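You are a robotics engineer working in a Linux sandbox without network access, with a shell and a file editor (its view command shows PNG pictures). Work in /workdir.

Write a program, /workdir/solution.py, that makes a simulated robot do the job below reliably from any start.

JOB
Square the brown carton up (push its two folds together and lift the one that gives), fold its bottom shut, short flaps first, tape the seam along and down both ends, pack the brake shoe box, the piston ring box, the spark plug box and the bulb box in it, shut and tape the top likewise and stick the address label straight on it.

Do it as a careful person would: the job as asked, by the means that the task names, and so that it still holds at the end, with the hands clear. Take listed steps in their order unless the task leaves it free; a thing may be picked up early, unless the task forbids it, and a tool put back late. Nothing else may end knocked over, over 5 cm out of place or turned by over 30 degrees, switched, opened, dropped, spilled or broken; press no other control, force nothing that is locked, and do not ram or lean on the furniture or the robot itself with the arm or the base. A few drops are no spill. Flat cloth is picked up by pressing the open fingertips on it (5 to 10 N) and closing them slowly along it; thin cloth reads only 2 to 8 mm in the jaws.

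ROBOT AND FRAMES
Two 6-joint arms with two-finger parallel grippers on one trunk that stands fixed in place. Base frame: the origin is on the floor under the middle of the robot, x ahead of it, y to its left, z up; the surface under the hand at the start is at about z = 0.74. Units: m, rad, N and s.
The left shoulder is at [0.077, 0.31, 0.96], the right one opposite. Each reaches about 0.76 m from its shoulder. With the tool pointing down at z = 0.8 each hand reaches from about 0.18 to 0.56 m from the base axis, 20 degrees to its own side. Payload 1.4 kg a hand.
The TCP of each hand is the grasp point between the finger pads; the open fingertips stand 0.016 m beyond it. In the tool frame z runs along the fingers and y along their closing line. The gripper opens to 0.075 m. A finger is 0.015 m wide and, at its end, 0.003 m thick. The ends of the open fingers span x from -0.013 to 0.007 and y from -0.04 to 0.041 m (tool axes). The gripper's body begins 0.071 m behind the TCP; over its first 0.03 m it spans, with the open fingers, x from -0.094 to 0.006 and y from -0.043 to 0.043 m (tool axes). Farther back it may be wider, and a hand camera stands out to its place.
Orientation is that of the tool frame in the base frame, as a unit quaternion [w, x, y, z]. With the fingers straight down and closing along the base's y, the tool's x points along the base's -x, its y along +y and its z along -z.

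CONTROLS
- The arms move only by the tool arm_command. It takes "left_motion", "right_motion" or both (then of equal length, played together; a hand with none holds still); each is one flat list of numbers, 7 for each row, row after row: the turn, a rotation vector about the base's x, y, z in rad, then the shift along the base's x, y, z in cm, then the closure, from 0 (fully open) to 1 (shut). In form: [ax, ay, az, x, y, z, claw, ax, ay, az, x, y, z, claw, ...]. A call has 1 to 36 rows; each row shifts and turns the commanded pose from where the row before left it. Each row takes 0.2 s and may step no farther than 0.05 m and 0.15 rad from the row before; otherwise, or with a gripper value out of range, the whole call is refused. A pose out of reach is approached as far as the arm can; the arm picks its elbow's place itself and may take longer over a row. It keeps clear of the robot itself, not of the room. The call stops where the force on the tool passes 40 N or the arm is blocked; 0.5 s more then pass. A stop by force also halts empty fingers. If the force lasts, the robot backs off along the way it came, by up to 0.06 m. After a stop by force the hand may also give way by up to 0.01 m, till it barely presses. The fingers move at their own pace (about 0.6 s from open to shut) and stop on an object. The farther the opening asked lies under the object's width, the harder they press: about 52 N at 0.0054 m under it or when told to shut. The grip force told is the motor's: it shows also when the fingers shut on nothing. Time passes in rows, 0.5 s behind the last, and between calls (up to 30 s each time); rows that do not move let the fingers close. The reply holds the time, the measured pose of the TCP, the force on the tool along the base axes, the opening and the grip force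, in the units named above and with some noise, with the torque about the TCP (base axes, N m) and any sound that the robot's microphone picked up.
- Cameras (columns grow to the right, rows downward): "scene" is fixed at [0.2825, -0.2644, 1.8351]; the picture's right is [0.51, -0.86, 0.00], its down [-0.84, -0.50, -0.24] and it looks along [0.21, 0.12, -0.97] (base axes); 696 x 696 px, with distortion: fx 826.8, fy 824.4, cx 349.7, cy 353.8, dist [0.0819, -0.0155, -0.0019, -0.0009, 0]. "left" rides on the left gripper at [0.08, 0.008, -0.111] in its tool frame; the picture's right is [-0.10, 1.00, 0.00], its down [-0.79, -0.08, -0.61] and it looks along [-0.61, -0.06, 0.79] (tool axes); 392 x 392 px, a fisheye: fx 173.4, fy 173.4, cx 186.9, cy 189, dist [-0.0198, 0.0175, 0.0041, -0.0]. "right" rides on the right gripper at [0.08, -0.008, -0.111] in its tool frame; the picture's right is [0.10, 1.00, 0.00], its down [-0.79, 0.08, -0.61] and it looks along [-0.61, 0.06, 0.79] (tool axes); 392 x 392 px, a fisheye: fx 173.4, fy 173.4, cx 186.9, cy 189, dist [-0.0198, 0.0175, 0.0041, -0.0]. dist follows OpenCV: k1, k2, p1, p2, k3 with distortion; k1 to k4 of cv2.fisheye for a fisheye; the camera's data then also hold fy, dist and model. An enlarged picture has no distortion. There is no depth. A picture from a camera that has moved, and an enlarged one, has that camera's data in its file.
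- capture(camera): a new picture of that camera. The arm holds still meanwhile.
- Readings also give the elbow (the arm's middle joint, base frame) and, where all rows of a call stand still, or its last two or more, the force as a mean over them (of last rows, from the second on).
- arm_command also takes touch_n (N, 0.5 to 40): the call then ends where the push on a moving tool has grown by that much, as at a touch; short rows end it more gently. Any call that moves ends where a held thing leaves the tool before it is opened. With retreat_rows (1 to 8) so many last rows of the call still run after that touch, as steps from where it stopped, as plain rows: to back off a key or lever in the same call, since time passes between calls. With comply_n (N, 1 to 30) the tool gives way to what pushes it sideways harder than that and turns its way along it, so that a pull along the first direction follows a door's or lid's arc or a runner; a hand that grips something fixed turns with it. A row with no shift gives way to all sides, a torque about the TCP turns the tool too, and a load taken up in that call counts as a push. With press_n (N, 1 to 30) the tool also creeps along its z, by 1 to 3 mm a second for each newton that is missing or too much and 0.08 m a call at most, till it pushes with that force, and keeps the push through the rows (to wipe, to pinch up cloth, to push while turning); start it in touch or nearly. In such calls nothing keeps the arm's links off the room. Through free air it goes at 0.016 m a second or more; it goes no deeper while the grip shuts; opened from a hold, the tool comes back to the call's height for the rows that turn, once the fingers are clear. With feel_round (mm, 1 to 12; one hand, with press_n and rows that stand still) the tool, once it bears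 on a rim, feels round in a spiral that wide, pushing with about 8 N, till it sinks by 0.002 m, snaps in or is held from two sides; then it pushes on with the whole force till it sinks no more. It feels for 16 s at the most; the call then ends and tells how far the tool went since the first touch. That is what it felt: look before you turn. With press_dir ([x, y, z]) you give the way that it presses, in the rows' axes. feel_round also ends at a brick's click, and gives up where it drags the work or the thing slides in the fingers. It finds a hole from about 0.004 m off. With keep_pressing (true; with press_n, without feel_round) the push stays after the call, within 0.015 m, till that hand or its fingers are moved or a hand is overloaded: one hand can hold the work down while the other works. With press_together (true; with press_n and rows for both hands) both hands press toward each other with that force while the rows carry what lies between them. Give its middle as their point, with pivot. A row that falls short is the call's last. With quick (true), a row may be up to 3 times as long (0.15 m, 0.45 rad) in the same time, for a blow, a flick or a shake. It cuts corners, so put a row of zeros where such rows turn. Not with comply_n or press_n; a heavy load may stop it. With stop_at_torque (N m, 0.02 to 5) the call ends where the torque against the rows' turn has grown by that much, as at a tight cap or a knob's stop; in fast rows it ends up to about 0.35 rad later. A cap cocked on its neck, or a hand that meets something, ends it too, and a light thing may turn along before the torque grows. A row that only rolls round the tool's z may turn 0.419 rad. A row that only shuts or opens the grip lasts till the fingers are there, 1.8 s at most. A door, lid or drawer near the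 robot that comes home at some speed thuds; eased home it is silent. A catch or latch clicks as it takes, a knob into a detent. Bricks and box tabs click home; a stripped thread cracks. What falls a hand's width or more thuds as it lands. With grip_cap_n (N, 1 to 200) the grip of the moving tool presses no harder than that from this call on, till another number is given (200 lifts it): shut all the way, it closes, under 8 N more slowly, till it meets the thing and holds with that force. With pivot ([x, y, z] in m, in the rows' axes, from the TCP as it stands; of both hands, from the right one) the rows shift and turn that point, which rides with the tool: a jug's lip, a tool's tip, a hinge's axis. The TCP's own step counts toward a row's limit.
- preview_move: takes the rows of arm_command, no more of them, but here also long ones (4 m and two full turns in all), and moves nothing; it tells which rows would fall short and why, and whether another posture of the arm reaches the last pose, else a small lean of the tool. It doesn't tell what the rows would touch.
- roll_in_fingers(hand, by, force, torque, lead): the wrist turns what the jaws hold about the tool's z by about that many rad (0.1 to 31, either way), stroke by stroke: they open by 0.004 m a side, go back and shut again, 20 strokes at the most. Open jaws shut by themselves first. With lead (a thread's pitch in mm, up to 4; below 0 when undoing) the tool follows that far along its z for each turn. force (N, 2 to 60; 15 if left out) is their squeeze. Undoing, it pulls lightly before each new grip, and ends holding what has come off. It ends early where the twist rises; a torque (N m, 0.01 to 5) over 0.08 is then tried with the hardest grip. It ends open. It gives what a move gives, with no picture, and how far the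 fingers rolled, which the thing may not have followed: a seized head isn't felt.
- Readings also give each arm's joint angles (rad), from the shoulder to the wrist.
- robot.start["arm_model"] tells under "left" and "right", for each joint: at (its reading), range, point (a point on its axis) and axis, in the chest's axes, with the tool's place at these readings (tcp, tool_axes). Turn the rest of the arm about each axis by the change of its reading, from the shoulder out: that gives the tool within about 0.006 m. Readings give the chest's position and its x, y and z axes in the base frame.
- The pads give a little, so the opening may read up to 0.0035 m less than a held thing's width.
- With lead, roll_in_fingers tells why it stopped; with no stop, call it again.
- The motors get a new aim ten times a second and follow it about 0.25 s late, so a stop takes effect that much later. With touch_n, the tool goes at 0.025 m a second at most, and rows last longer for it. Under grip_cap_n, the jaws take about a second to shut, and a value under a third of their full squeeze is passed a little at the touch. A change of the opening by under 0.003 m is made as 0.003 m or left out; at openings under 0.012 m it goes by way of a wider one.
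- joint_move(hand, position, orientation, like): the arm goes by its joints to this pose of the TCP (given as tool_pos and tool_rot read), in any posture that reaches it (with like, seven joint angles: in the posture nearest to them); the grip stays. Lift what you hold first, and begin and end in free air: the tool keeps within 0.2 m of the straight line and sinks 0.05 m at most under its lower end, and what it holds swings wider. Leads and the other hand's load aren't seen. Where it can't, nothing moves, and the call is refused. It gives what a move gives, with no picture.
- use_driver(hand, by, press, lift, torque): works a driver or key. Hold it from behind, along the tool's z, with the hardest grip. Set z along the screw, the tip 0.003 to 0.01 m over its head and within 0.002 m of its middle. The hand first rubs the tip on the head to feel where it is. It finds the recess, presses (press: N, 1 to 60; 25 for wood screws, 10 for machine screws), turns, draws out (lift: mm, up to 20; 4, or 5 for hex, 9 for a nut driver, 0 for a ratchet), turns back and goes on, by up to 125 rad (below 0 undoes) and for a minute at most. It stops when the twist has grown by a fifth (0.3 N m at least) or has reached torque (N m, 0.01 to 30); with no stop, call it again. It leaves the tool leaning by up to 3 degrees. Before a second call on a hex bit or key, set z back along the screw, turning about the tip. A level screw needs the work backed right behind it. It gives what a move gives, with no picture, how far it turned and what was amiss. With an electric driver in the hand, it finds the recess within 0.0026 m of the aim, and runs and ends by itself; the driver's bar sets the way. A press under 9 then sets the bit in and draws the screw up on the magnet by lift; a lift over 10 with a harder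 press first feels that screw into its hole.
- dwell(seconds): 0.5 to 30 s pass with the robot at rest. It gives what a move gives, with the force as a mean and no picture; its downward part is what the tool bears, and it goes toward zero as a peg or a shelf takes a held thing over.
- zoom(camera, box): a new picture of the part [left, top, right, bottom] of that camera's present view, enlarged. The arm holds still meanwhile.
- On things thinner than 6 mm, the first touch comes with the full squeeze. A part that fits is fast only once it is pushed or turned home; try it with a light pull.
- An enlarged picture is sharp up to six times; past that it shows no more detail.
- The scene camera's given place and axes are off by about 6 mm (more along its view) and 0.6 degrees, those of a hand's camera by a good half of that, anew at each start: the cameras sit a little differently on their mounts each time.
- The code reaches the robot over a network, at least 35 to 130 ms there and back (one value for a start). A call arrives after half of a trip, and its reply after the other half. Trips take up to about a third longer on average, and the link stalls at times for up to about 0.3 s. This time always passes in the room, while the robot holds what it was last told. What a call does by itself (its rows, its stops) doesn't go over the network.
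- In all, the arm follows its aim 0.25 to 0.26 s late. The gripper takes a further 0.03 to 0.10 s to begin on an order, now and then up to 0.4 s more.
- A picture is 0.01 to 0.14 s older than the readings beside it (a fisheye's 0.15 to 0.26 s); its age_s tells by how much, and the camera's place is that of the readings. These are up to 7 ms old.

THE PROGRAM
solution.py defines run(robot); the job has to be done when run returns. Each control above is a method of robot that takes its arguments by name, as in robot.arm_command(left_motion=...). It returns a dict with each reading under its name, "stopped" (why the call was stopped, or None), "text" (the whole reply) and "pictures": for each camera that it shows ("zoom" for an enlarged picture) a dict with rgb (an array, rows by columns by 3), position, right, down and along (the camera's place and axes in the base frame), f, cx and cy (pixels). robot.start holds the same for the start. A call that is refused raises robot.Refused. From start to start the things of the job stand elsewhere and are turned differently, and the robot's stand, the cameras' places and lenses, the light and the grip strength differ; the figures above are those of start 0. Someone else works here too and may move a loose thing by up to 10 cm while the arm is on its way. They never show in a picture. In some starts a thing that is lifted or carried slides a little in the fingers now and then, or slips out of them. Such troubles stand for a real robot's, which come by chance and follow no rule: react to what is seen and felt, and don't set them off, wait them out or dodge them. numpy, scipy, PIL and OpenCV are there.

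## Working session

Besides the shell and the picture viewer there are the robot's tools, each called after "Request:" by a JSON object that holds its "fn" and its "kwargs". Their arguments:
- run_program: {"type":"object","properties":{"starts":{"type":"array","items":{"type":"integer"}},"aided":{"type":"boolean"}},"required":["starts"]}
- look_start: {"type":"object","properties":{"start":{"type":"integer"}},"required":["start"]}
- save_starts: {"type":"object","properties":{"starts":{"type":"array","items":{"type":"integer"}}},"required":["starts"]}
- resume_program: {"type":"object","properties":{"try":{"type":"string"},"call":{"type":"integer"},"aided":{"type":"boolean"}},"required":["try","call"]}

Start 0 reads:
clock: 0.0
left_tool_pos: [0.2748, 0.4464, 0.9534]
left_tool_rot: [-0.008, -0.006, 1.0, -0.002]
left_force: [0.9, 0.1, 0.0]
left_moment: [-0.03, 0.0, 0.02]
left_gripper_width: 0.075
left_grasp_force: 0.1
left_joint angles: [-0.515, 0.117, 0.0, 1.81, 1.229, 1.574, -0.503]
left_elbow: [0.104, 0.3249, 1.2219]
right_tool_pos: [0.3016, -0.1395, 0.9572]
right_tool_rot: [-0.003, -0.004, 1.0, 0.007]
right_force: [0.6, 0.4, -0.2]
right_moment: [0.02, 0.01, 0.0]
right_gripper_width: 0.075
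right_grasp_force: 0.0
right_joint angles: [0.506, 0.213, 0.0, 1.681, 1.246, 1.557, 0.496]
right_elbow: [0.126, -0.2629, 1.2179]
chest position: [-0.0001, -0.0, 0.9599]
chest axes: [[1.0, -0.0004, 0.0], [0.0004, 1.0, 0.0], [0.0, 0.0, 1.0]]
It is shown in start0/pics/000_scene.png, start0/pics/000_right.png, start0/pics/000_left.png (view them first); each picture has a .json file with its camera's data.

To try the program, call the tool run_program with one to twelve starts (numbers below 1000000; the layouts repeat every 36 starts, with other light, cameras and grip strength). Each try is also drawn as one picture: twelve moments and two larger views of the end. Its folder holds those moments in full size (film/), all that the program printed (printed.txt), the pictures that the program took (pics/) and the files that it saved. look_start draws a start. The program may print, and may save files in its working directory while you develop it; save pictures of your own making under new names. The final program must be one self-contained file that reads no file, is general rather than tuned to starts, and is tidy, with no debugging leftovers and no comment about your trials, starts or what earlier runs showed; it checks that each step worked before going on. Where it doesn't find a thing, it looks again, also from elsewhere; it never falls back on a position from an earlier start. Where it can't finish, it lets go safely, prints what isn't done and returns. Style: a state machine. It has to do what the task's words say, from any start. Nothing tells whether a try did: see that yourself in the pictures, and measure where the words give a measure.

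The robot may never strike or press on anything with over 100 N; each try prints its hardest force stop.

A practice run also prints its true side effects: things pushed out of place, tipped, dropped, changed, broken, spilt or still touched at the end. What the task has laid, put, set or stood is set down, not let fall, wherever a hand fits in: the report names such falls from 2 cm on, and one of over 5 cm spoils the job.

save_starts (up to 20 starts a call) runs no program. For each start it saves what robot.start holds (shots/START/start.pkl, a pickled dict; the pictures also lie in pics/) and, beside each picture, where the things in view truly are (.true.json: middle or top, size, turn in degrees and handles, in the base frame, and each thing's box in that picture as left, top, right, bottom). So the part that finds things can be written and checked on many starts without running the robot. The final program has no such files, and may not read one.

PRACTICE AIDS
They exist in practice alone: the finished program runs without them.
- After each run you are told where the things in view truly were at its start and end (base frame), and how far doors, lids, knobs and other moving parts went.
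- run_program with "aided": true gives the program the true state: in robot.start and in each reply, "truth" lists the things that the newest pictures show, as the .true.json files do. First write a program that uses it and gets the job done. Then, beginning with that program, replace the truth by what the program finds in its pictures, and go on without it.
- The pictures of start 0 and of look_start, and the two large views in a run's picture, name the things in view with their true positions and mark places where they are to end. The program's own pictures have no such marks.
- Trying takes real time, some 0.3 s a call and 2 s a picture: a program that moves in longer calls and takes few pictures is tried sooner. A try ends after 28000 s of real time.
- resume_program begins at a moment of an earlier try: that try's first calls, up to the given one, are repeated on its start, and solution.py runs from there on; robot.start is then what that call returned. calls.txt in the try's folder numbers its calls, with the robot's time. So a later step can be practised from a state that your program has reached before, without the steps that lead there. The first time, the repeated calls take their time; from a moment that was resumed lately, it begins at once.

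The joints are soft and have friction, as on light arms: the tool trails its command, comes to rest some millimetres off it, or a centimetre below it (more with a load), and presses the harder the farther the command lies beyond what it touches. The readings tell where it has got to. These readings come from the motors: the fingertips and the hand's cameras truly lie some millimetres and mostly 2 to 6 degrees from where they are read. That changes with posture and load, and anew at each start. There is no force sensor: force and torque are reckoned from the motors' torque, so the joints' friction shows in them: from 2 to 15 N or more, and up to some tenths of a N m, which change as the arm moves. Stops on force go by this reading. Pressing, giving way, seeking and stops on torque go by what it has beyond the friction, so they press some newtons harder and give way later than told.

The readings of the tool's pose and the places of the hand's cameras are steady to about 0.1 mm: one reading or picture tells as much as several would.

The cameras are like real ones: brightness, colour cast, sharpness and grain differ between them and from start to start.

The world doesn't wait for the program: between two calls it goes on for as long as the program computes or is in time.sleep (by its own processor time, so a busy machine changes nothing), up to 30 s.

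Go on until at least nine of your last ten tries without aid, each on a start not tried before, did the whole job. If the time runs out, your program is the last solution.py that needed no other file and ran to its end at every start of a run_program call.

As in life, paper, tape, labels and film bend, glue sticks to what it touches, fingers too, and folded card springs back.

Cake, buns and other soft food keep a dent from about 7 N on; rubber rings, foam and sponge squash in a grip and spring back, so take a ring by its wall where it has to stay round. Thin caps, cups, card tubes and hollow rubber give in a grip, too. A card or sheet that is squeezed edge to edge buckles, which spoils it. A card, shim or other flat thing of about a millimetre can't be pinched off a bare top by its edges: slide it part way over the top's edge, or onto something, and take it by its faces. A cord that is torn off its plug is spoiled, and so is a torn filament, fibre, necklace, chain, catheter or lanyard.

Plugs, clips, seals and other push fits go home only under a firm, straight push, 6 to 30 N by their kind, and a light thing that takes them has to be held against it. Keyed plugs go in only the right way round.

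```bash
cd /workdir; ls -laR . | head -60; nproc; free -g; python3 -c "import sys, numpy, scipy, cv2, PIL; print(sys.version, numpy.__version__, scipy.__version__, cv2.__version__, PIL.__version__)"
```

```text
.:
total 16
drwxr-xr-x  4 agent agent 4096 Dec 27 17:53 .
drwxr-xr-x 22 root  root  4096 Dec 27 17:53 ..
drwxr-xr-x  2 agent agent 4096 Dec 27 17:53 pics
drwxr-xr-x  3 agent agent 4096 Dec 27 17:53 start0

./pics:
total 8
drwxr-xr-x 2 agent agent 4096 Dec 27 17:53 .
drwxr-xr-x 4 agent agent 4096 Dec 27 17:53 ..

./start0:
total 12
drwxr-xr-x 3 agent agent 4096 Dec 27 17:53 .
drwxr-xr-x 4 agent agent 4096 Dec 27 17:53 ..
drwxr-xr-x 2 agent agent 4096 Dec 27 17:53 pics

./start0/pics:
total 1180
drwxr-xr-x 2 agent agent   4096 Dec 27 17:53 .
drwxr-xr-x 3 agent agent   4096 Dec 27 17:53 ..
-rw-r--r-- 1 agent agent    272 Jan  1  1970 000_left.json
-rw-r--r-- 1 agent agent 224386 Jan  1  1970 000_left.png
-rw-r--r-- 1 agent agent    271 Jan  1  1970 000_right.json
-rw-r--r-- 1 agent agent 214883 Jan  1  1970 000_right.png
-rw-r--r-- 1 agent agent    278 Jan  1  1970 000_scene.json
-rw-r--r-- 1 agent agent 745301 Jan  1  1970 000_scene.png
2
               total        used        free      shared  buff/cache   available
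Mem:               3           0           3           0           0           3
Swap:              0           0           0
3.13.15 (main, Aug  5 2026, 12:25:43) [GCC 15.3.0] 2.3.5 1.16.1 4.12.0 12.3.0
```

View /workdir/start0/pics/000_scene.png

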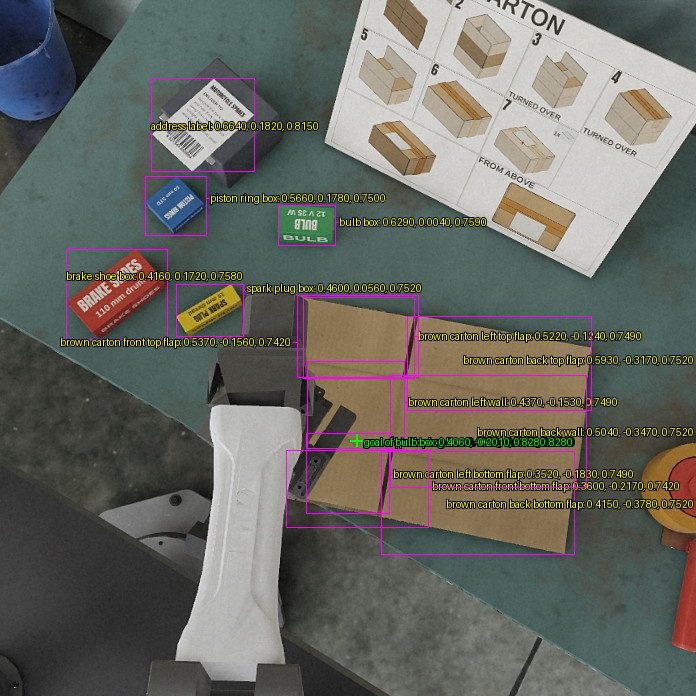

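View /workdir/start0/pics/000_right.png

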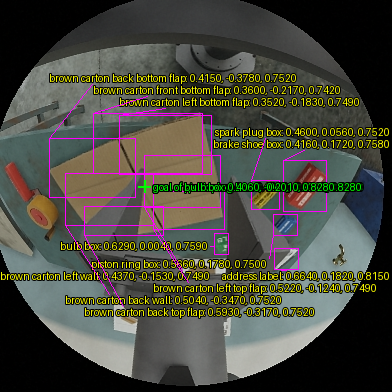

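View /workdir/start0/pics/000_left.png

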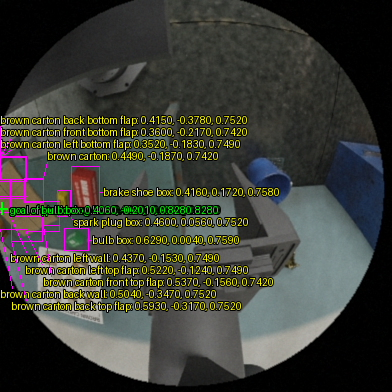

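Request:
{"fn": "save_starts", "kwargs": {"starts": [0,1,2,3,4,5,6,7,8,9,10,11,12,13,14,15,16,17,18,19]}}

```text
shots/0: start.pkl, pics/000_scene.true.json, pics/000_right.true.json, pics/000_left.true.json
shots/1: start.pkl, pics/000_scene.true.json, pics/000_right.true.json, pics/000_left.true.json
shots/2: start.pkl, pics/000_scene.true.json, pics/000_right.true.json, pics/000_left.true.json
shots/3: start.pkl, pics/000_scene.true.json, pics/000_right.true.json, pics/000_left.true.json
shots/4: start.pkl, pics/000_scene.true.json, pics/000_right.true.json, pics/000_left.true.json
shots/5: start.pkl, pics/000_scene.true.json, pics/000_right.true.json, pics/000_left.true.json
shots/6: start.pkl, pics/000_scene.true.json, pics/000_right.true.json, pics/000_left.true.json
shots/7: start.pkl, pics/000_scene.true.json, pics/000_right.true.json, pics/000_left.true.json
shots/8: start.pkl, pics/000_scene.true.json, pics/000_right.true.json, pics/000_left.true.json
shots/9: start.pkl, pics/000_scene.true.json, pics/000_right.true.json, pics/000_left.true.json
shots/10: start.pkl, pics/000_scene.true.json, pics/000_right.true.json, pics/000_left.true.json
shots/11: start.pkl, pics/000_scene.true.json, pics/000_right.true.json, pics/000_left.true.json
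shots/12: start.pkl, pics/000_scene.true.json, pics/000_right.true.json, pics/000_left.true.json
shots/13: start.pkl, pics/000_scene.true.json, pics/000_right.true.json, pics/000_left.true.json
shots/14: start.pkl, pics/000_scene.true.json, pics/000_right.true.json, pics/000_left.true.json
shots/15: start.pkl, pics/000_scene.true.json, pics/000_right.true.json, pics/000_left.true.json
shots/16: start.pkl, pics/000_scene.true.json, pics/000_right.true.json, pics/000_left.true.json
shots/17: start.pkl, pics/000_scene.true.json, pics/000_right.true.json, pics/000_left.true.json
shots/18: start.pkl, pics/000_scene.true.json, pics/000_right.true.json, pics/000_left.true.json
shots/19: start.pkl, pics/000_scene.true.json, pics/000_right.true.json, pics/000_left.true.json
```

```bash
cd /workdir; cat start0/pics/*.json; ls -R shots | head -40
```

```text
{"position": [0.1972, 0.4535, 1.0644], "right": [0.0852, 0.9964, -0.005], "down": [0.7961, -0.065, 0.6017], "along": [0.5992, -0.0552, -0.7987], "f": 173.4, "cx": 186.9, "cy": 189.0, "fy": 173.4, "dist": [-0.0198, 0.0175, 0.0041, -0.0], "model": "fisheye", "age_s": 0.179}{"position": [0.2216, -0.1497, 1.0679], "right": [-0.1077, 0.9941, 0.014], "down": [0.7884, 0.0769, 0.6104], "along": [0.6057, 0.0769, -0.792], "f": 173.4, "cx": 186.9, "cy": 189.0, "fy": 173.4, "dist": [-0.0198, 0.0175, 0.0041, -0.0], "model": "fisheye", "age_s": 0.217}{"position": [0.2825, -0.2644, 1.8351], "right": [0.5105, -0.8599, 0.0], "down": [-0.8351, -0.4957, -0.2385], "along": [0.2051, 0.1218, -0.9711], "f": 826.8, "cx": 349.7, "cy": 353.8, "fy": 824.4, "dist": [0.0819, -0.0155, -0.0019, -0.0009, 0], "model": "radial", "age_s": 0.09}shots:
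0
1
10
11
12
13
14
15
16
17
18
19
2
3
4
5
6
7
8
9

shots/0:
pics
start.pkl

shots/0/pics:
000_left.json
000_left.png
000_left.true.json
000_right.json
000_right.png
000_right.true.json
000_scene.json
000_scene.png
000_scene.true.json

shots/1:
pics
start.pkl
```

Request:
{"fn": "save_starts", "kwargs": {"starts": [20,21,22,23,24,25,26,27,28,29,30,31,32,33,34,35]}}

```text
shots/20: start.pkl, pics/000_scene.true.json, pics/000_right.true.json, pics/000_left.true.json
shots/21: start.pkl, pics/000_scene.true.json, pics/000_right.true.json, pics/000_left.true.json
shots/22: start.pkl, pics/000_scene.true.json, pics/000_right.true.json, pics/000_left.true.json
shots/23: start.pkl, pics/000_scene.true.json, pics/000_right.true.json, pics/000_left.true.json
shots/24: start.pkl, pics/000_scene.true.json, pics/000_right.true.json, pics/000_left.true.json
shots/25: start.pkl, pics/000_scene.true.json, pics/000_right.true.json, pics/000_left.true.json
shots/26: start.pkl, pics/000_scene.true.json, pics/000_right.true.json, pics/000_left.true.json
shots/27: start.pkl, pics/000_scene.true.json, pics/000_right.true.json, pics/000_left.true.json
shots/28: start.pkl, pics/000_scene.true.json, pics/000_right.true.json, pics/000_left.true.json
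shots/29: start.pkl, pics/000_scene.true.json, pics/000_right.true.json, pics/000_left.true.json
shots/30: start.pkl, pics/000_scene.true.json, pics/000_right.true.json, pics/000_left.true.json
shots/31: start.pkl, pics/000_scene.true.json, pics/000_right.true.json, pics/000_left.true.json
shots/32: start.pkl, pics/000_scene.true.json, pics/000_right.true.json, pics/000_left.true.json
shots/33: start.pkl, pics/000_scene.true.json, pics/000_right.true.json, pics/000_left.true.json
shots/34: start.pkl, pics/000_scene.true.json, pics/000_right.true.json, pics/000_left.true.json
shots/35: start.pkl, pics/000_scene.true.json, pics/000_right.true.json, pics/000_left.true.json
```

```bash
cd /workdir; python3 -c "
import json,pickle
print(json.dumps(json.load(open('shots/0/pics/000_scene.true.json'))))
s=pickle.load(open('shots/0/start.pkl','rb'))
for k,v in s.items():
    if k!='pictures': print(k,':',v)
for k,v in s['pictures'].items(): print(k,{a:b for a,b in v.items() if a!='rgb'})
"
```

```text
{"time_s": 0.0, "things": [{"name": "brown carton", "centre": [0.449, -0.187, 0.742], "size": [0.24, 0.101, 0.004], "yaw": -71.0, "tilt": 0, "foot_top_z": [0.74, 0.743]}, {"name": "brake shoe box", "centre": [0.416, 0.172, 0.758], "size": [0.115, 0.055, 0.036], "yaw": -19.0, "tilt": 0, "foot_top_z": [0.74, 0.776], "box": [66, 249, 167, 339]}, {"name": "brown carton inside", "top": [0.406, -0.201, 0.828], "size": [0.228, 0.158], "yaw": -71.0}, {"name": "piston ring box", "centre": [0.566, 0.178, 0.75], "size": [0.058, 0.056, 0.02], "yaw": 164.0, "tilt": 0, "foot_top_z": [0.74, 0.76], "box": [145, 176, 206, 235]}, {"name": "spark plug box", "centre": [0.46, 0.056, 0.752], "size": [0.085, 0.026, 0.024], "yaw": 153.0, "tilt": 0, "foot_top_z": [0.74, 0.764], "box": [176, 284, 243, 336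]}, {"name": "bulb box", "centre": [0.629, 0.004, 0.759], "size": [0.075, 0.04, 0.038], "yaw": 117.0, "tilt": 0, "foot_top_z": [0.74, 0.778], "box": [278, 205, 335, 245]}, {"name": "address label", "centre": [0.664, 0.182, 0.815], "size": [0.076, 0.114, 0.0], "yaw": -104.0, "tilt": 0, "foot_top_z": [0.814, 0.816], "box": [151, 78, 254, 171]}, {"name": "brown carton left bottom flap", "centre": [0.352, -0.183, 0.749], "handles": [[0.328, -0.22, 0.75]], "moves": "turns", "axis": [0.33, -0.94, 0.03], "pivot": [0.393, -0.169, 0.749], "now": 0.0, "shut_open": [90.0, 0.0], "box": [306, 433, 389, 513]}, {"name": "brown carton front bottom flap", "centre": [0.36, -0.217, 0.742], "handles": [[0.314, -0.192, 0.742]], "moves": "turns", "axis": [-0.33, 0.95, 0.0], "pivot": [0.401, -0.203, 0.742], "now": 0.0, "shut_open": [90.0, 0.0], "box": [286, 450, 428, 527]}, {"name": "brown carton left wall", "centre": [0.437, -0.153, 0.749], "moves": "turns", "axis": [-0.95, -0.33, 0.0], "pivot": [0.465, -0.234, 0.75], "now": 2.0, "shut_open": [90.0, 0.0], "box": [307, 361, 404, 448]}, {"name": "brown carton left top flap", "centre": [0.522, -0.124, 0.749], "handles": [[0.555, -0.113, 0.749]], "moves": "turns", "axis": [-0.33, 0.94, -0.03], "pivot": [0.481, -0.138, 0.749], "now": 0.0, "shut_open": [90.0, 0.0], "box": [303, 297, 414, 378]}, {"name": "brown carton front top flap", "centre": [0.537, -0.156, 0.742], "handles": [[0.57, -0.145, 0.742]], "moves": "turns", "axis": [0.33, -0.95, 0.0], "pivot": [0.496, -0.17, 0.742], "now": 0.0, "shut_open": [90.0, 0.0], "box": [297, 295, 418, 377]}, {"name": "brown carton back bottom flap", "centre": [0.415, -0.378, 0.752], "handles": [[0.395, -0.426, 0.752]], "moves": "turns", "axis": [0.33, -0.95, 0.0], "pivot": [0.456, -0.364, 0.752], "now": 0.0, "shut_open":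 [90.0, 0.0], "box": [381, 451, 574, 554]}, {"name": "brown carton back wall", "centre": [0.504, -0.347, 0.752], "moves": "turns", "axis": [-0.95, -0.33, 0.0], "pivot": [0.543, -0.461, 0.75], "now": 178.0, "shut_open": [90.0, 0.0], "box": [390, 375, 586, 487]}, {"name": "brown carton back top flap", "centre": [0.593, -0.317, 0.752], "handles": [[0.625, -0.305, 0.752]], "moves": "turns", "axis": [-0.33, 0.95, 0.0], "pivot": [0.552, -0.331, 0.752], "now": 0.0, "shut_open": [90.0, 0.0], "box": [407, 316, 591, 410]}]}
stopped : None
text : clock: 0.0
left_tool_pos: [0.2748, 0.4464, 0.9534]
left_tool_rot: [-0.008, -0.006, 1.0, -0.002]
left_force: [0.9, 0.1, 0.0]
left_moment: [-0.03, 0.0, 0.02]
left_gripper_width: 0.075
left_grasp_force: 0.1
left_joint angles: [-0.515, 0.117, 0.0, 1.81, 1.229, 1.574, -0.503]
left_elbow: [0.104, 0.3249, 1.2219]
right_tool_pos: [0.3016, -0.1395, 0.9572]
right_tool_rot: [-0.003, -0.004, 1.0, 0.007]
right_force: [0.6, 0.4, -0.2]
right_moment: [0.02, 0.01, 0.0]
right_gripper_width: 0.075
right_grasp_force: 0.0
right_joint angles: [0.506, 0.213, 0.0, 1.681, 1.246, 1.557, 0.496]
right_elbow: [0.126, -0.2629, 1.2179]
chest position: [-0.0001, -0.0, 0.9599]
chest axes: [[1.0, -0.0004, 0.0], [0.0004, 1.0, 0.0], [0.0, 0.0, 1.0]]
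clock : 0.0
left_tool_pos : [0.2748, 0.4464, 0.9534]
left_tool_rot : [-0.008, -0.006, 1.0, -0.002]
left_force : [0.9, 0.1, 0.0]
left_moment : [-0.03, 0.0, 0.02]
left_gripper_width : 0.075
left_grasp_force : 0.1
left_joint angles : [-0.515, 0.117, 0.0, 1.81, 1.229, 1.574, -0.503]
left_elbow : [0.104, 0.3249, 1.2219]
right_tool_pos : [0.3016, -0.1395, 0.9572]
right_tool_rot : [-0.003, -0.004, 1.0, 0.007]
right_force : [0.6, 0.4, -0.2]
right_moment : [0.02, 0.01, 0.0]
right_gripper_width : 0.075
right_grasp_force : 0.0
right_joint angles : [0.506, 0.213, 0.0, 1.681, 1.246, 1.557, 0.496]
right_elbow : [0.126, -0.2629, 1.2179]
chest position : [-0.0001, -0.0, 0.9599]
chest axes : [[1.0, -0.0004, 0.0], [0.0004, 1.0, 0.0], [0.0, 0.0, 1.0]]
arm_model : {'left': {'at': [-0.5147, 0.11694, 0.0, 1.81043, 1.22906, 1.57481, -0.50265], 'range': [[-2.58309, 3.01942], [-1.53589, 2.05949], [0.0, 0.0], [0.03491, 3.05433], [-1.53589, 1.53589], [0.03491, 3.10669], [-2.05949, 2.05949]], 'point': [[0.06, 0.3, -0.0409], [0.0774, 0.3098, 0.0], [0.0774, 0.3098, 0.0], [0.1042, 0.325, 0.2622], [0.3223, 0.4483, 0.2329], [0.3557, 0.4672, 0.1583], [0.3208, 0.4477, 0.1236]], 'axis': [[0.0, 0.0, -1.0], [-0.4922, 0.8705, 0.0], [0.0, 0.0, 0.0], [-0.4922, 0.8705, 0.0], [-0.4922, 0.8705, 0.0], [0.8704, 0.4922, -0.0148], [0.0149, 0.0038, 0.9999]], 'slides': [False, False, False, False, False, False, False], 'tcp': [0.2749, 0.4466, -0.0067], 'tool_axes': [[-0.9998, -0.0119, 0.015], [-0.012, 0.9999, -0.0036], [-0.0149, -0.0038, -0.9999]]}, 'right': {'at': [0.50615, 0.21363, 0.0, 1.68023, 1.24547, 1.55648, 0.49637], 'range': [[-2.58309, 3.01942], [-1.53589, 2.05949], [0.0, 0.0], [0.03491, 3.05433], [-1.53589, 1.53589], [0.03491, 3.10669], [-2.05949, 2.05949]], 'point': [[0.06, -0.3, -0.0409], [0.0775, -0.2903,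 0.0], [0.0775, -0.2903, 0.0], [0.1264, -0.2631, 0.258], [0.3463, -0.1413, 0.2371], [0.381, -0.1221, 0.1632], [0.3463, -0.1407, 0.1278]], 'axis': [[0.0, 0.0, 1.0], [-0.4849, 0.8746, 0.0], [0.0, 0.0, 0.0], [-0.4849, 0.8746, 0.0], [-0.4849, 0.8746, 0.0], [-0.8746, -0.4849, -0.0023], [-0.005, 0.0137, -0.9999]], 'slides': [False, False, False, False, False, False, False], 'tcp': [0.3016, -0.1394, -0.0029], 'tool_axes': [[-0.9999, -0.0099, 0.0048], [-0.0098, 0.9999, 0.0137], [-0.005, 0.0137, -0.9999]]}}
scene {'position': array([ 0.2825, -0.2644,  1.8351]), 'right': array([ 0.5105, -0.8599,  0.    ]), 'down': array([-0.8351, -0.4957, -0.2385]), 'along': array([ 0.2051,  0.1218, -0.9711]), 'f': 826.8, 'cx': 349.7, 'cy': 353.8, 'fy': 824.4, 'dist': array([ 0.0819, -0.0155, -0.0019, -0.0009,  0.    ]), 'model': 'radial', 'age_s': 0.09}
right {'position': array([ 0.2216, -0.1497,  1.0679]), 'right': array([-0.1077,  0.9941,  0.014 ]), 'down': array([0.7884, 0.0769, 0.6104]), 'along': array([ 0.6057,  0.0769, -0.792 ]), 'f': 173.4, 'cx': 186.9, 'cy': 189.0, 'fy': 173.4, 'dist': array([-0.0198,  0.0175,  0.0041, -0.    ]), 'model': 'fisheye', 'age_s': 0.217}
left {'position': array([0.1972, 0.4535, 1.0644]), 'right': array([ 0.0852,  0.9964, -0.005 ]), 'down': array([ 0.7961, -0.065 ,  0.6017]), 'along': array([ 0.5992, -0.0552, -0.7987]), 'f': 173.4, 'cx': 186.9, 'cy': 189.0, 'fy': 173.4, 'dist': array([-0.0198,  0.0175,  0.0041, -0.    ]), 'model': 'fisheye', 'age_s': 0.179}
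```

View /workdir/shots/0/pics/000_scene.png

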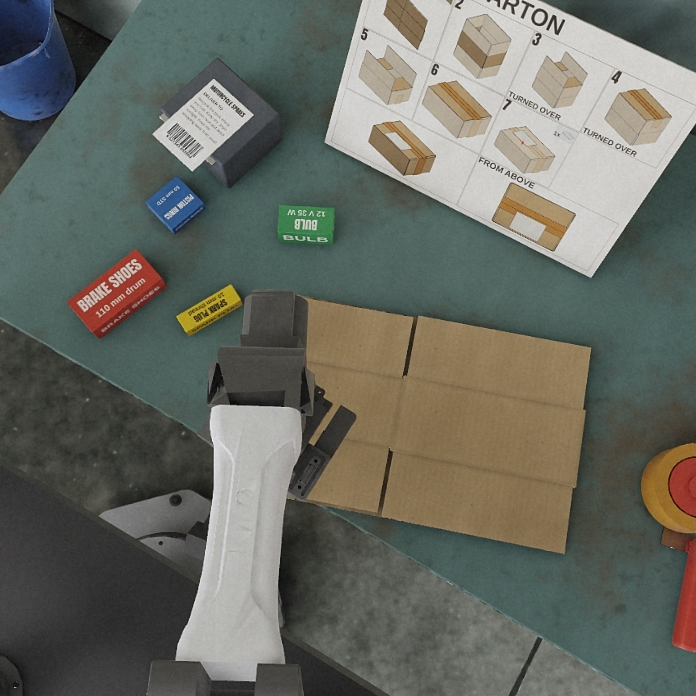

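```bash
cd /workdir; mkdir -p tmp; cat > montage.py <<'E'
import sys,cv2,numpy as np
def montage(files,cols,size,out,labels=None):
    ims=[]
    for i,f in enumerate(files):
        im=cv2.imread(f) if isinstance(f,str) else f
        h,w=im.shape[:2]
        s=size/max(h,w)
        im=cv2.resize(im,(int(round(w*s)),int(round(h*s))),interpolation=cv2.INTER_AREA if s<1 else cv2.INTER_CUBIC)
        c=np.zeros((size,size,3),np.uint8); c[:im.shape[0],:im.shape[1]]=im[:size,:size]
        lab=labels[i] if labels else (f.split('/')[-1] if isinstance(f,str) else str(i))
        cv2.putText(c,lab,(4,16),0,0.5,(0,0,0),3); cv2.putText(c,lab,(4,16),0,0.5,(0,255,255),1)
        ims.append(c)
    while len(ims)%cols: ims.append(np.zeros_like(ims[0]))
    cv2.imwrite(out,np.vstack([np.hstack(ims[i:i+cols]) for i in range(0,len(ims),cols)]))
if __name__=='__main__':
    montage(sys.argv[4:],int(sys.argv[1]),int(sys.argv[2]),sys.argv[3])
E
python3 -c "
from montage import montage
for k in range(3):
    r=range(12*k,12*k+12)
    montage([f'shots/{i}/pics/000_scene.png' for i in r],4,450,f'tmp/m{k}.png',[str(i) for i in r])
"
python3 -c "
import json
for i in range(36):
    T={}
    for c in ['scene','right','left']:
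        for t in json.load(open(f'shots/{i}/pics/000_{c}.true.json'))['things']: T[t['name']]=t
    print(i,' | '.join('%s %s %s'%(n[:8],T[n].get('centre',T[n].get('top')),T[n].get('yaw')) for n in T if 'flap' not in n and 'wall' not in n and 'inside' not in n), T['brown carton']['size'],T.get('brown carton inside',{}).get('size'))
"
```

```text
0 brown ca [0.449, -0.187, 0.742] -71.0 | brake sh [0.416, 0.172, 0.758] -19.0 | piston r [0.566, 0.178, 0.75] 164.0 | spark pl [0.46, 0.056, 0.752] 153.0 | bulb box [0.629, 0.004, 0.759] 117.0 | address  [0.664, 0.182, 0.815] -104.0 [0.24, 0.101, 0.004] [0.228, 0.158]
1 brown ca [0.428, -0.247, 0.742] -89.0 | brake sh [0.381, 0.048, 0.758] -178.0 | piston r [0.532, 0.024, 0.75] 16.0 | spark pl [0.728, -0.003, 0.752] -147.0 | bulb box [0.392, 0.213, 0.759] 53.0 | address  [0.634, 0.163, 0.815] -70.0 [0.24, 0.101, 0.004] [0.228, 0.158]
2 brown ca [0.513, -0.162, 0.742] -115.0 | brake sh [0.436, 0.23, 0.758] -3.0 | piston r [0.657, 0.128, 0.75] 112.0 | spark pl [0.628, 0.046, 0.752] -7.0 | bulb box [0.495, 0.115, 0.759] 103.0 | address  [0.571, 0.319, 0.815] -55.0 [0.24, 0.101, 0.004] [0.228, 0.158]Traceback (most recent call last):
  File "<string>", line 7, in <module>
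    print(i,' | '.join('%s %s %s'%(n[:8],T[n].get('centre',T[n].get('top')),T[n].get('yaw')) for n in T if 'flap' not in n and 'wall' not in n and 'inside' not in n), T['brown carton']['size'],T.get('brown carton inside',{}).get('size'))
                                                                                                                                                                       ~^^^^^^^^^^^^^^^^
KeyError: 'brown carton'
```

View /workdir/tmp/m0.png

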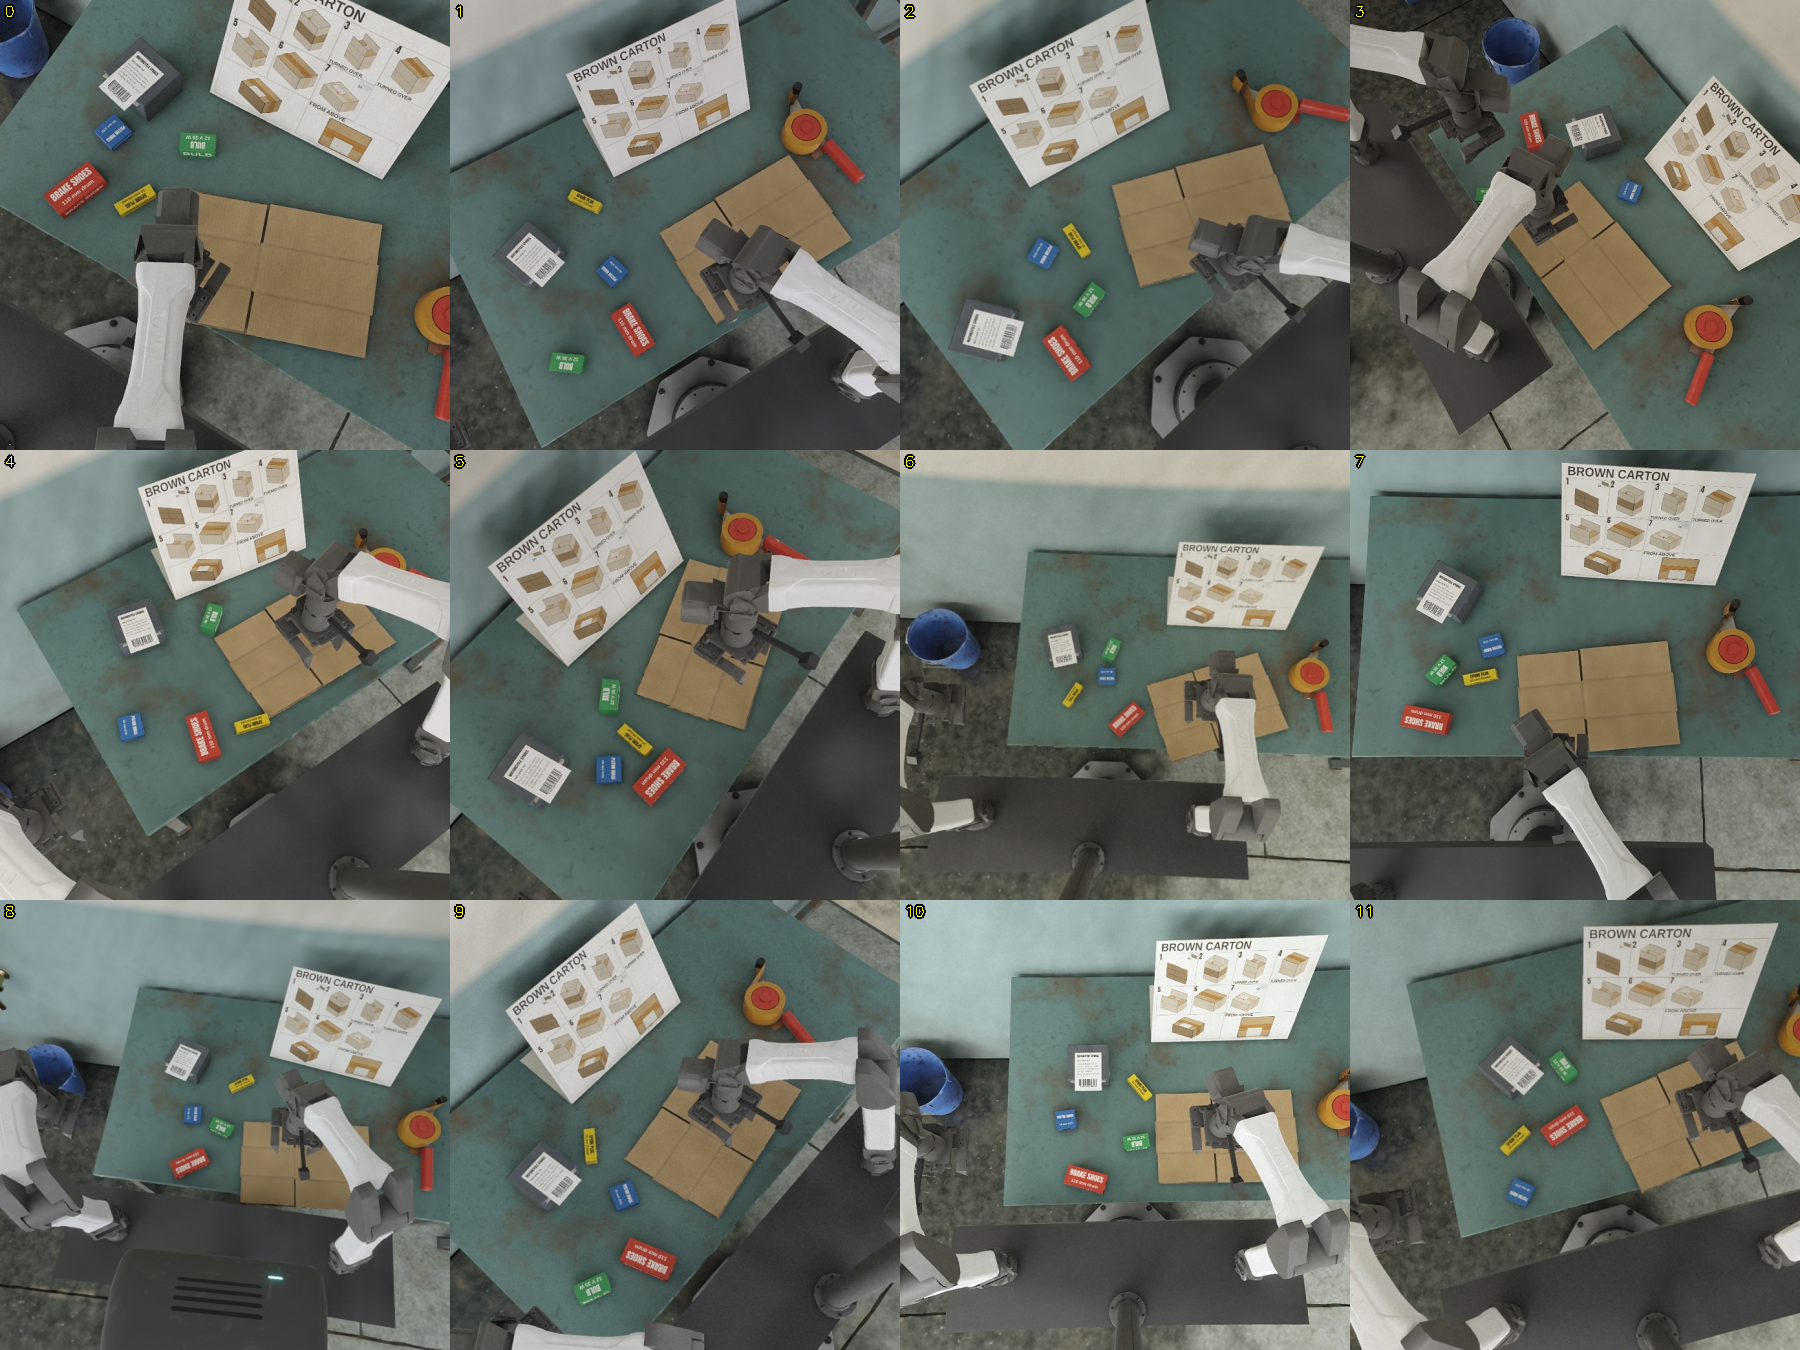

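```bash
cd /workdir; python3 -c "
import json
for i in range(36):
    T={}
    for c in ['scene','right','left']:
        for t in json.load(open(f'shots/{i}/pics/000_{c}.true.json'))['things']: T[t['name']]=t
    print(i,' | '.join('%s %s %s'%(n[:8],T[n].get('centre',T[n].get('top')),T[n].get('yaw')) for n in T if 'flap' not in n and 'wall' not in n and 'inside' not in n))
import collections
S=collections.defaultdict(set)
for i in range(36):
    for c in ['scene','right','left']:
        for t in json.load(open(f'shots/{i}/pics/000_{c}.true.json'))['things']: S[t['name']].add(str(t.get('size')))
for k in S: print(k,S[k])
print(json.dumps(json.load(open('shots/7/pics/000_scene.true.json'))))
"
```

```text
0 brown ca [0.449, -0.187, 0.742] -71.0 | brake sh [0.416, 0.172, 0.758] -19.0 | piston r [0.566, 0.178, 0.75] 164.0 | spark pl [0.46, 0.056, 0.752] 153.0 | bulb box [0.629, 0.004, 0.759] 117.0 | address  [0.664, 0.182, 0.815] -104.0
1 brown ca [0.428, -0.247, 0.742] -89.0 | brake sh [0.381, 0.048, 0.758] -178.0 | piston r [0.532, 0.024, 0.75] 16.0 | spark pl [0.728, -0.003, 0.752] -147.0 | bulb box [0.392, 0.213, 0.759] 53.0 | address  [0.634, 0.163, 0.815] -70.0
2 brown ca [0.513, -0.162, 0.742] -115.0 | brake sh [0.436, 0.23, 0.758] -3.0 | piston r [0.657, 0.128, 0.75] 112.0 | spark pl [0.628, 0.046, 0.752] -7.0 | bulb box [0.495, 0.115, 0.759] 103.0 | address  [0.571, 0.319, 0.815] -55.0
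3 brake sh [0.479, 0.163, 0.758] -109.0 | piston r [0.609, -0.161, 0.75] -147.0 | spark pl [0.359, 0.049, 0.752] 133.0 | bulb box [0.262, 0.055, 0.759] 141.0 | address  [0.602, 0.047, 0.815] -107.0 | label fe [0.627, 0.04, 0.777] -107.0
4 brown ca [0.457, -0.213, 0.742] -92.0 | brake sh [0.376, 0.072, 0.758] -15.0 | piston r [0.5, 0.205, 0.75] 160.0 | spark pl [0.338, -0.047, 0.752] 73.0 | bulb box [0.641, -0.126, 0.759] 129.0 | address  [0.692, 0.062, 0.815] -102.0
5 brown ca [0.421, -0.185, 0.742] -73.0 | brake sh [0.348, 0.091, 0.758] 85.0 | piston r [0.448, 0.144, 0.75] 130.0 | spark pl [0.444, 0.058, 0.752] -4.0 | bulb box [0.555, 0.011, 0.759] -56.0 | address  [0.548, 0.243, 0.815] -83.0 | label fe [0.574, 0.246, 0.777] -83.0
6 brown ca [0.384, -0.311, 0.742] -72.0 | brake sh [0.353, -0.092, 0.758] -44.0 | piston r [0.501, -0.019, 0.75] 92.0 | spark pl [0.431, 0.093, 0.752] 150.0 | bulb box [0.594, -0.031, 0.759] 157.0 | address  [0.574, 0.128, 0.815] -75.0 | label fe [0.599, 0.135, 0.777] -75.0
7 brown ca [0.503, -0.095, 0.742] -85.0 | brake sh [0.454, 0.259, 0.758] 78.0 | piston r [0.651, 0.1, 0.75] 107.0 | spark pl [0.567, 0.128, 0.752] -77.0 | bulb box [0.583, 0.226, 0.759] 141.0 | address  [0.763, 0.221, 0.815] -119.0
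8 brown ca [0.323, -0.132, 0.742] -86.0 | brake sh [0.281, 0.149, 0.758] 123.0 | piston r [0.446, 0.167, 0.75] -174.0 | spark pl [0.58, 0.018, 0.752] -55.0 | bulb box [0.41, 0.064, 0.759] 72.0 | address  [0.603, 0.218, 0.815] -107.0
9 brown ca [0.401, -0.091, 0.742] -82.0 | brake sh [0.304, 0.188, 0.758] 19.0 | piston r [0.451, 0.114, 0.75] 153.0 | spark pl [0.601, 0.076, 0.752] 138.0 | bulb box [0.353, 0.315, 0.759] 66.0 | address  [0.587, 0.205, 0.815] -85.0
10 brown ca [0.4, -0.215, 0.742] -90.0 | brake sh [0.279, 0.111, 0.758] -106.0 | piston r [0.457, 0.172, 0.75] -83.0 | spark pl [0.553, -0.05, 0.752] -141.0 | bulb box [0.384, -0.035, 0.759] 98.0 | address  [0.585, 0.1, 0.815] -90.0
11 brown ca [0.4, -0.171, 0.742] -82.0 | brake sh [0.468, 0.074, 0.758] 110.0 | piston r [0.33, 0.227, 0.75] 51.0 | spark pl [0.465, 0.208, 0.752] -60.0 | bulb box [0.625, 0.037, 0.759] -157.0 | address  [0.63, 0.155, 0.815] -57.0 | leaflet [0.733, -0.264, 0.873] -105.0
12 brown ca [0.5, -0.115, 0.742] -90.0 | brake sh [0.38, 0.074, 0.758] 109.0 | piston r [0.58, 0.234, 0.75] -22.0 | spark pl [0.658, 0.078, 0.752] -166.0 | bulb box [0.525, 0.084, 0.759] -37.0 | address  [0.685, 0.2, 0.815] -90.0
13 brown ca [0.357, -0.195, 0.742] -95.0 | brake sh [0.272, 0.045, 0.758] -64.0 | piston r [0.501, 0.106, 0.75] -41.0 | spark pl [0.398, -0.008, 0.752] -145.0 | bulb box [0.619, -0.012, 0.759] 46.0 | address  [0.626, 0.175, 0.815] -122.0 | red tape [0.445, -0.559, 0.769] 3.0
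14 brown ca [0.516, -0.13, 0.742] -74.0 | brake sh [0.434, 0.148, 0.758] 128.0 | piston r [0.563, 0.116, 0.75] 140.0 | spark pl [0.432, 0.37, 0.752] -11.0 | bulb box [0.541, 0.246, 0.759] 78.0 | address  [0.646, 0.337, 0.815] -121.0
15 brown ca [0.285, -0.199, 0.742] -72.0 | brake sh [0.463, -0.038, 0.758] -20.0 | piston r [0.329, 0.172, 0.75] -23.0 | spark pl [0.625, -0.027, 0.752] 113.0 | bulb box [0.28, 0.03, 0.759] 119.0 | address  [0.522, 0.143, 0.815] -66.0 | label fe [0.546, 0.154, 0.777] -66.0
16 brown ca [0.426, -0.169, 0.742] -88.0 | brake sh [0.294, 0.071, 0.758] -92.0 | piston r [0.432, 0.193, 0.75] -143.0 | spark pl [0.52, 0.027, 0.752] -176.0 | bulb box [0.41, 0.039, 0.759] 80.0 | address  [0.607, 0.228, 0.815] -126.0 | red tape [0.51, -0.52, 0.769] 8.0
17 brown ca [0.391, -0.129, 0.742] -80.0 | brake sh [0.305, 0.06, 0.758] -170.0 | piston r [0.327, 0.247, 0.75] 83.0 | spark pl [0.573, 0.08, 0.752] -93.0 | bulb box [0.417, 0.2, 0.759] 119.0 | address  [0.531, 0.276, 0.815] -105.0 | label fe [0.556, 0.269, 0.777] -105.0
18 brown ca [0.433, -0.183, 0.742] -69.0 | brake sh [0.408, 0.177, 0.758] 136.0 | piston r [0.588, 0.184, 0.75] -102.0 | spark pl [0.461, 0.059, 0.752] 9.0 | bulb box [0.67, -0.002, 0.759] -41.0 | address  [0.718, 0.178, 0.815] -90.0
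19 brown ca [0.501, -0.157, 0.742] -108.0 | brake sh [0.394, 0.043, 0.758] 18.0 | piston r [0.506, 0.188, 0.75] -170.0 | spark pl [0.511, 0.067, 0.752] -124.0 | bulb box [0.637, 0.014, 0.759] -178.0 | address  [0.657, 0.213, 0.815] -102.0
20 brown ca [0.45, -0.165, 0.742] -90.0 | brake sh [0.313, 0.063, 0.758] -77.0 | piston r [0.407, 0.212, 0.75] 168.0 | spark pl [0.509, 0.239, 0.752] 155.0 | bulb box [0.638, -0.043, 0.759] 2.0 | address  [0.635, 0.15, 0.815] -90.0 | label fe [0.661, 0.15, 0.777] -90.0
21 brown ca [0.337, -0.182, 0.742] -70.0 | brake sh [0.314, 0.203, 0.758] -117.0 | piston r [0.443, 0.1, 0.75] -21.0 | spark pl [0.372, 0.023, 0.752] 7.0 | bulb box [0.563, 0.0, 0.759] -54.0 | address  [0.663, 0.111, 0.815] -93.0
22 brake sh [0.4, -0.064, 0.758] -180.0 | piston r [0.426, 0.069, 0.75] -83.0 | spark pl [0.296, -0.049, 0.752] 80.0 | bulb box [0.652, -0.07, 0.759] -166.0 | address  [0.635, 0.05, 0.815] -90.0
23 brown ca [0.35, -0.265, 0.742] -90.0 | brake sh [0.235, -0.073, 0.758] 51.0 | piston r [0.408, 0.034, 0.75] 75.0 | spark pl [0.547, -0.082, 0.752] 130.0 | bulb box [0.284, 0.115, 0.759] 99.0 | address  [0.535, 0.05, 0.815] -90.0 | red tape [0.384, -0.696, 0.769] 10.0
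24 brown ca [0.47, -0.199, 0.742] -93.0 | brake sh [0.554, 0.27, 0.758] 142.0 | piston r [0.38, 0.136, 0.75] 176.0 | spark pl [0.481, -0.018, 0.752] -21.0 | bulb box [0.578, 0.056, 0.759] -124.0 | address  [0.719, 0.054, 0.815] -96.0
25 brown ca [0.39, -0.213, 0.742] -91.0 | brake sh [0.361, 0.041, 0.758] -29.0 | piston r [0.325, 0.237, 0.75] -142.0 | spark pl [0.467, 0.049, 0.752] 80.0 | bulb box [0.464, 0.176, 0.759] 175.0 | address  [0.581, 0.091, 0.815] -104.0 | label fe [0.607, 0.085, 0.777] -104.0
26 brown ca [0.379, -0.264, 0.742] -62.0 | brake sh [0.471, -0.072, 0.758] -16.0 | piston r [0.335, -0.025, 0.75] -80.0 | spark pl [0.357, 0.136, 0.752] -67.0 | bulb box [0.448, 0.063, 0.759] 33.0 | address  [0.672, -0.018, 0.815] -82.0
27 brown ca [0.448, -0.204, 0.742] -80.0 | brake sh [0.417, 0.102, 0.758] 77.0 | piston r [0.387, 0.263, 0.75] 73.0 | spark pl [0.638, -0.033, 0.752] 66.0 | bulb box [0.52, 0.013, 0.759] 71.0 | address  [0.645, 0.179, 0.815] -100.0
28 brown ca [0.421, -0.234, 0.742] -100.0 | brake sh [0.313, 0.111, 0.758] -41.0 | piston r [0.474, 0.205, 0.75] -22.0 | spark pl [0.439, 0.051, 0.752] 135.0 | bulb box [0.318, -0.005, 0.759] 4.0 | address  [0.648, 0.093, 0.815] -99.0
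29 brown ca [0.5, -0.265, 0.742] -90.0 | brake sh [0.384, 0.052, 0.758] -123.0 | piston r [0.663, -0.069, 0.75] -164.0 | spark pl [0.472, -0.094, 0.752] -179.0 | bulb box [0.546, 0.122, 0.759] 17.0 | address  [0.685, 0.05, 0.815] -90.0
30 brown ca [0.356, -0.175, 0.742] -90.0 | brake sh [0.348, 0.115, 0.758] -28.0 | piston r [0.462, 0.242, 0.75] 135.0 | spark pl [0.394, 0.001, 0.752] -131.0 | bulb box [0.5, 0.029, 0.759] 31.0 | address  [0.605, 0.187, 0.815] -73.0
31 brown ca [0.352, -0.136, 0.742] -74.0 | brake sh [0.267, 0.079, 0.758] -87.0 | piston r [0.328, 0.231, 0.75] -93.0 | spark pl [0.387, 0.061, 0.752] -164.0 | bulb box [0.43, 0.201, 0.759] 108.0 | address  [0.615, 0.24, 0.815] -88.0
32 brown ca [0.417, -0.263, 0.742] -85.0 | brake sh [0.292, 0.103, 0.758] 126.0 | piston r [0.428, 0.148, 0.75] -107.0 | spark pl [0.344, -0.057, 0.752] -152.0 | bulb box [0.453, -0.008, 0.759] 84.0 | address  [0.599, 0.129, 0.815] -56.0 | leaflet [0.769, -0.204, 0.873] -99.0
33 brown ca [0.441, -0.274, 0.742] -87.0 | brake sh [0.285, 0.03, 0.758] -151.0 | piston r [0.425, 0.071, 0.75] -151.0 | spark pl [0.356, -0.09, 0.752] 120.0 | bulb box [0.567, -0.071, 0.759] -130.0 | address  [0.546, 0.078, 0.815] -98.0 | label fe [0.572, 0.074, 0.777] -98.0
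34 brown ca [0.35, -0.115, 0.742] -90.0 | brake sh [0.277, 0.219, 0.758] -142.0 | piston r [0.553, 0.034, 0.75] 18.0 | spark pl [0.44, 0.207, 0.752] 94.0 | bulb box [0.401, 0.093, 0.759] -59.0 | address  [0.535, 0.2, 0.815] -90.0 | label fe [0.561, 0.2, 0.777] -90.0
35 brown ca [0.4, -0.265, 0.742] -90.0 | brake sh [0.331, 0.094, 0.758] 9.0 | piston r [0.456, 0.057, 0.75] 41.0 | spark pl [0.532, -0.069, 0.752] 142.0 | bulb box [0.627, -0.078, 0.759] 169.0 | address  [0.585, 0.05, 0.815] -90.0
brown carton {'[0.24, 0.101, 0.004]'}
brake shoe box {'[0.115, 0.055, 0.036]'}
brown carton inside {'[0.228, 0.158]'}
piston ring box {'[0.058, 0.056, 0.02]'}
spark plug box {'[0.085, 0.026, 0.024]'}
bulb box {'[0.075, 0.04, 0.038]'}
address label {'[0.076, 0.114, 0.0]'}
brown carton left bottom flap {'None'}
brown carton front bottom flap {'None'}
brown carton left wall {'None'}
brown carton left top flap {'None'}
brown carton front top flap {'None'}
brown carton back bottom flap {'None'}
brown carton back wall {'None'}
brown carton back top flap {'None'}
brown carton right bottom flap {'None'}
label feeder {'[0.12, 0.118, 0.075]'}
leaflet {'[0.42, 0.193, 0.265]'}
red tape gun {'[0.307, 0.125, 0.058]'}
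brown carton right wall {'None'}
{"time_s": 0.0, "things": [{"name": "brown carton", "centre": [0.503, -0.095, 0.742], "size": [0.24, 0.101, 0.004], "yaw": -85.0, "tilt": 0, "foot_top_z": [0.74, 0.743]}, {"name": "brake shoe box", "centre": [0.454, 0.259, 0.758], "size": [0.115, 0.055, 0.036], "yaw": 78.0, "tilt": 0, "foot_top_z": [0.74, 0.776], "box": [76, 393, 161, 441]}, {"name": "brown carton inside", "top": [0.459, -0.099, 0.828], "size": [0.228, 0.158], "yaw": -85.0}, {"name": "piston ring box", "centre": [0.651, 0.1, 0.75], "size": [0.058, 0.056, 0.02], "yaw": 107.0, "tilt": 0, "foot_top_z": [0.74, 0.76], "box": [199, 282, 241, 324]}, {"name": "spark plug box", "centre": [0.567, 0.128, 0.752], "size": [0.085, 0.026, 0.024], "yaw": -77.0, "tilt": 0, "foot_top_z": [0.74, 0.764], "box": [174, 338, 229, 365]}, {"name": "bulb box", "centre": [0.583, 0.226, 0.759], "size": [0.075, 0.04, 0.038], "yaw": 141.0, "tilt": 0, "foot_top_z": [0.74, 0.778], "box": [115, 315, 169, 367]}, {"name": "address label", "centre": [0.763, 0.221, 0.815], "size": [0.076, 0.114, 0.0], "yaw": -119.0, "tilt": 0, "foot_top_z": [0.814, 0.816], "box": [101, 187, 179, 269]}, {"name": "brown carton left bottom flap", "centre": [0.41, -0.068, 0.749], "handles": [[0.378, -0.098, 0.75]], "moves": "turns", "axis": [0.09, -1.0, 0.03], "pivot": [0.453, -0.064, 0.749], "now": 0.0, "shut_open": [90.0, 0.0], "box": [268, 414, 364, 466]}, {"name": "brown carton front bottom flap", "centre": [0.41, -0.103, 0.742], "handles": [[0.371, -0.068, 0.742]], "moves": "turns", "axis": [-0.09, 1.0, 0.0], "pivot": [0.453, -0.099, 0.742], "now": 0.0, "shut_open": [90.0, 0.0], "box": [347, 416, 371, 469]}, {"name": "brown carton left wall", "centre": [0.5, -0.06, 0.749], "moves": "turns", "axis": [-1.0, -0.09, 0.0], "pivot":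 [0.508, -0.144, 0.75], "now": 2.0, "shut_open": [90.0, 0.0], "box": [259, 359, 363, 418]}, {"name": "brown carton back bottom flap", "centre": [0.425, -0.273, 0.752], "handles": [[0.394, -0.315, 0.752]], "moves": "turns", "axis": [0.09, -1.0, 0.0], "pivot": [0.468, -0.269, 0.752], "now": 0.0, "shut_open": [90.0, 0.0], "box": [366, 403, 511, 468]}, {"name": "brown carton back wall", "centre": [0.519, -0.264, 0.752], "moves": "turns", "axis": [-1.0, -0.09, 0.0], "pivot": [0.53, -0.383, 0.75], "now": 178.0, "shut_open": [90.0, 0.0], "box": [358, 343, 507, 417]}, {"name": "brown carton left top flap", "centre": [0.589, -0.051, 0.749], "handles": [[0.624, -0.048, 0.749]], "moves": "turns", "axis": [-0.09, 1.0, -0.03], "pivot": [0.546, -0.055, 0.749], "now": 0.0, "shut_open": [90.0, 0.0], "box": [258, 310, 357, 368]}, {"name": "brown carton front top flap", "centre": [0.597, -0.086, 0.742], "handles": [[0.631, -0.083, 0.742]], "moves": "turns", "axis": [0.09, -1.0, 0.0], "pivot": [0.554, -0.09, 0.742], "now": 0.0, "shut_open": [90.0, 0.0], "box": [258, 309, 360, 358]}, {"name": "brown carton back top flap", "centre": [0.612, -0.255, 0.752], "handles": [[0.647, -0.252, 0.752]], "moves": "turns", "axis": [-0.09, 1.0, 0.0], "pivot": [0.569, -0.259, 0.752], "now": 0.0, "shut_open": [90.0, 0.0], "box": [356, 295, 497, 356]}]}
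```

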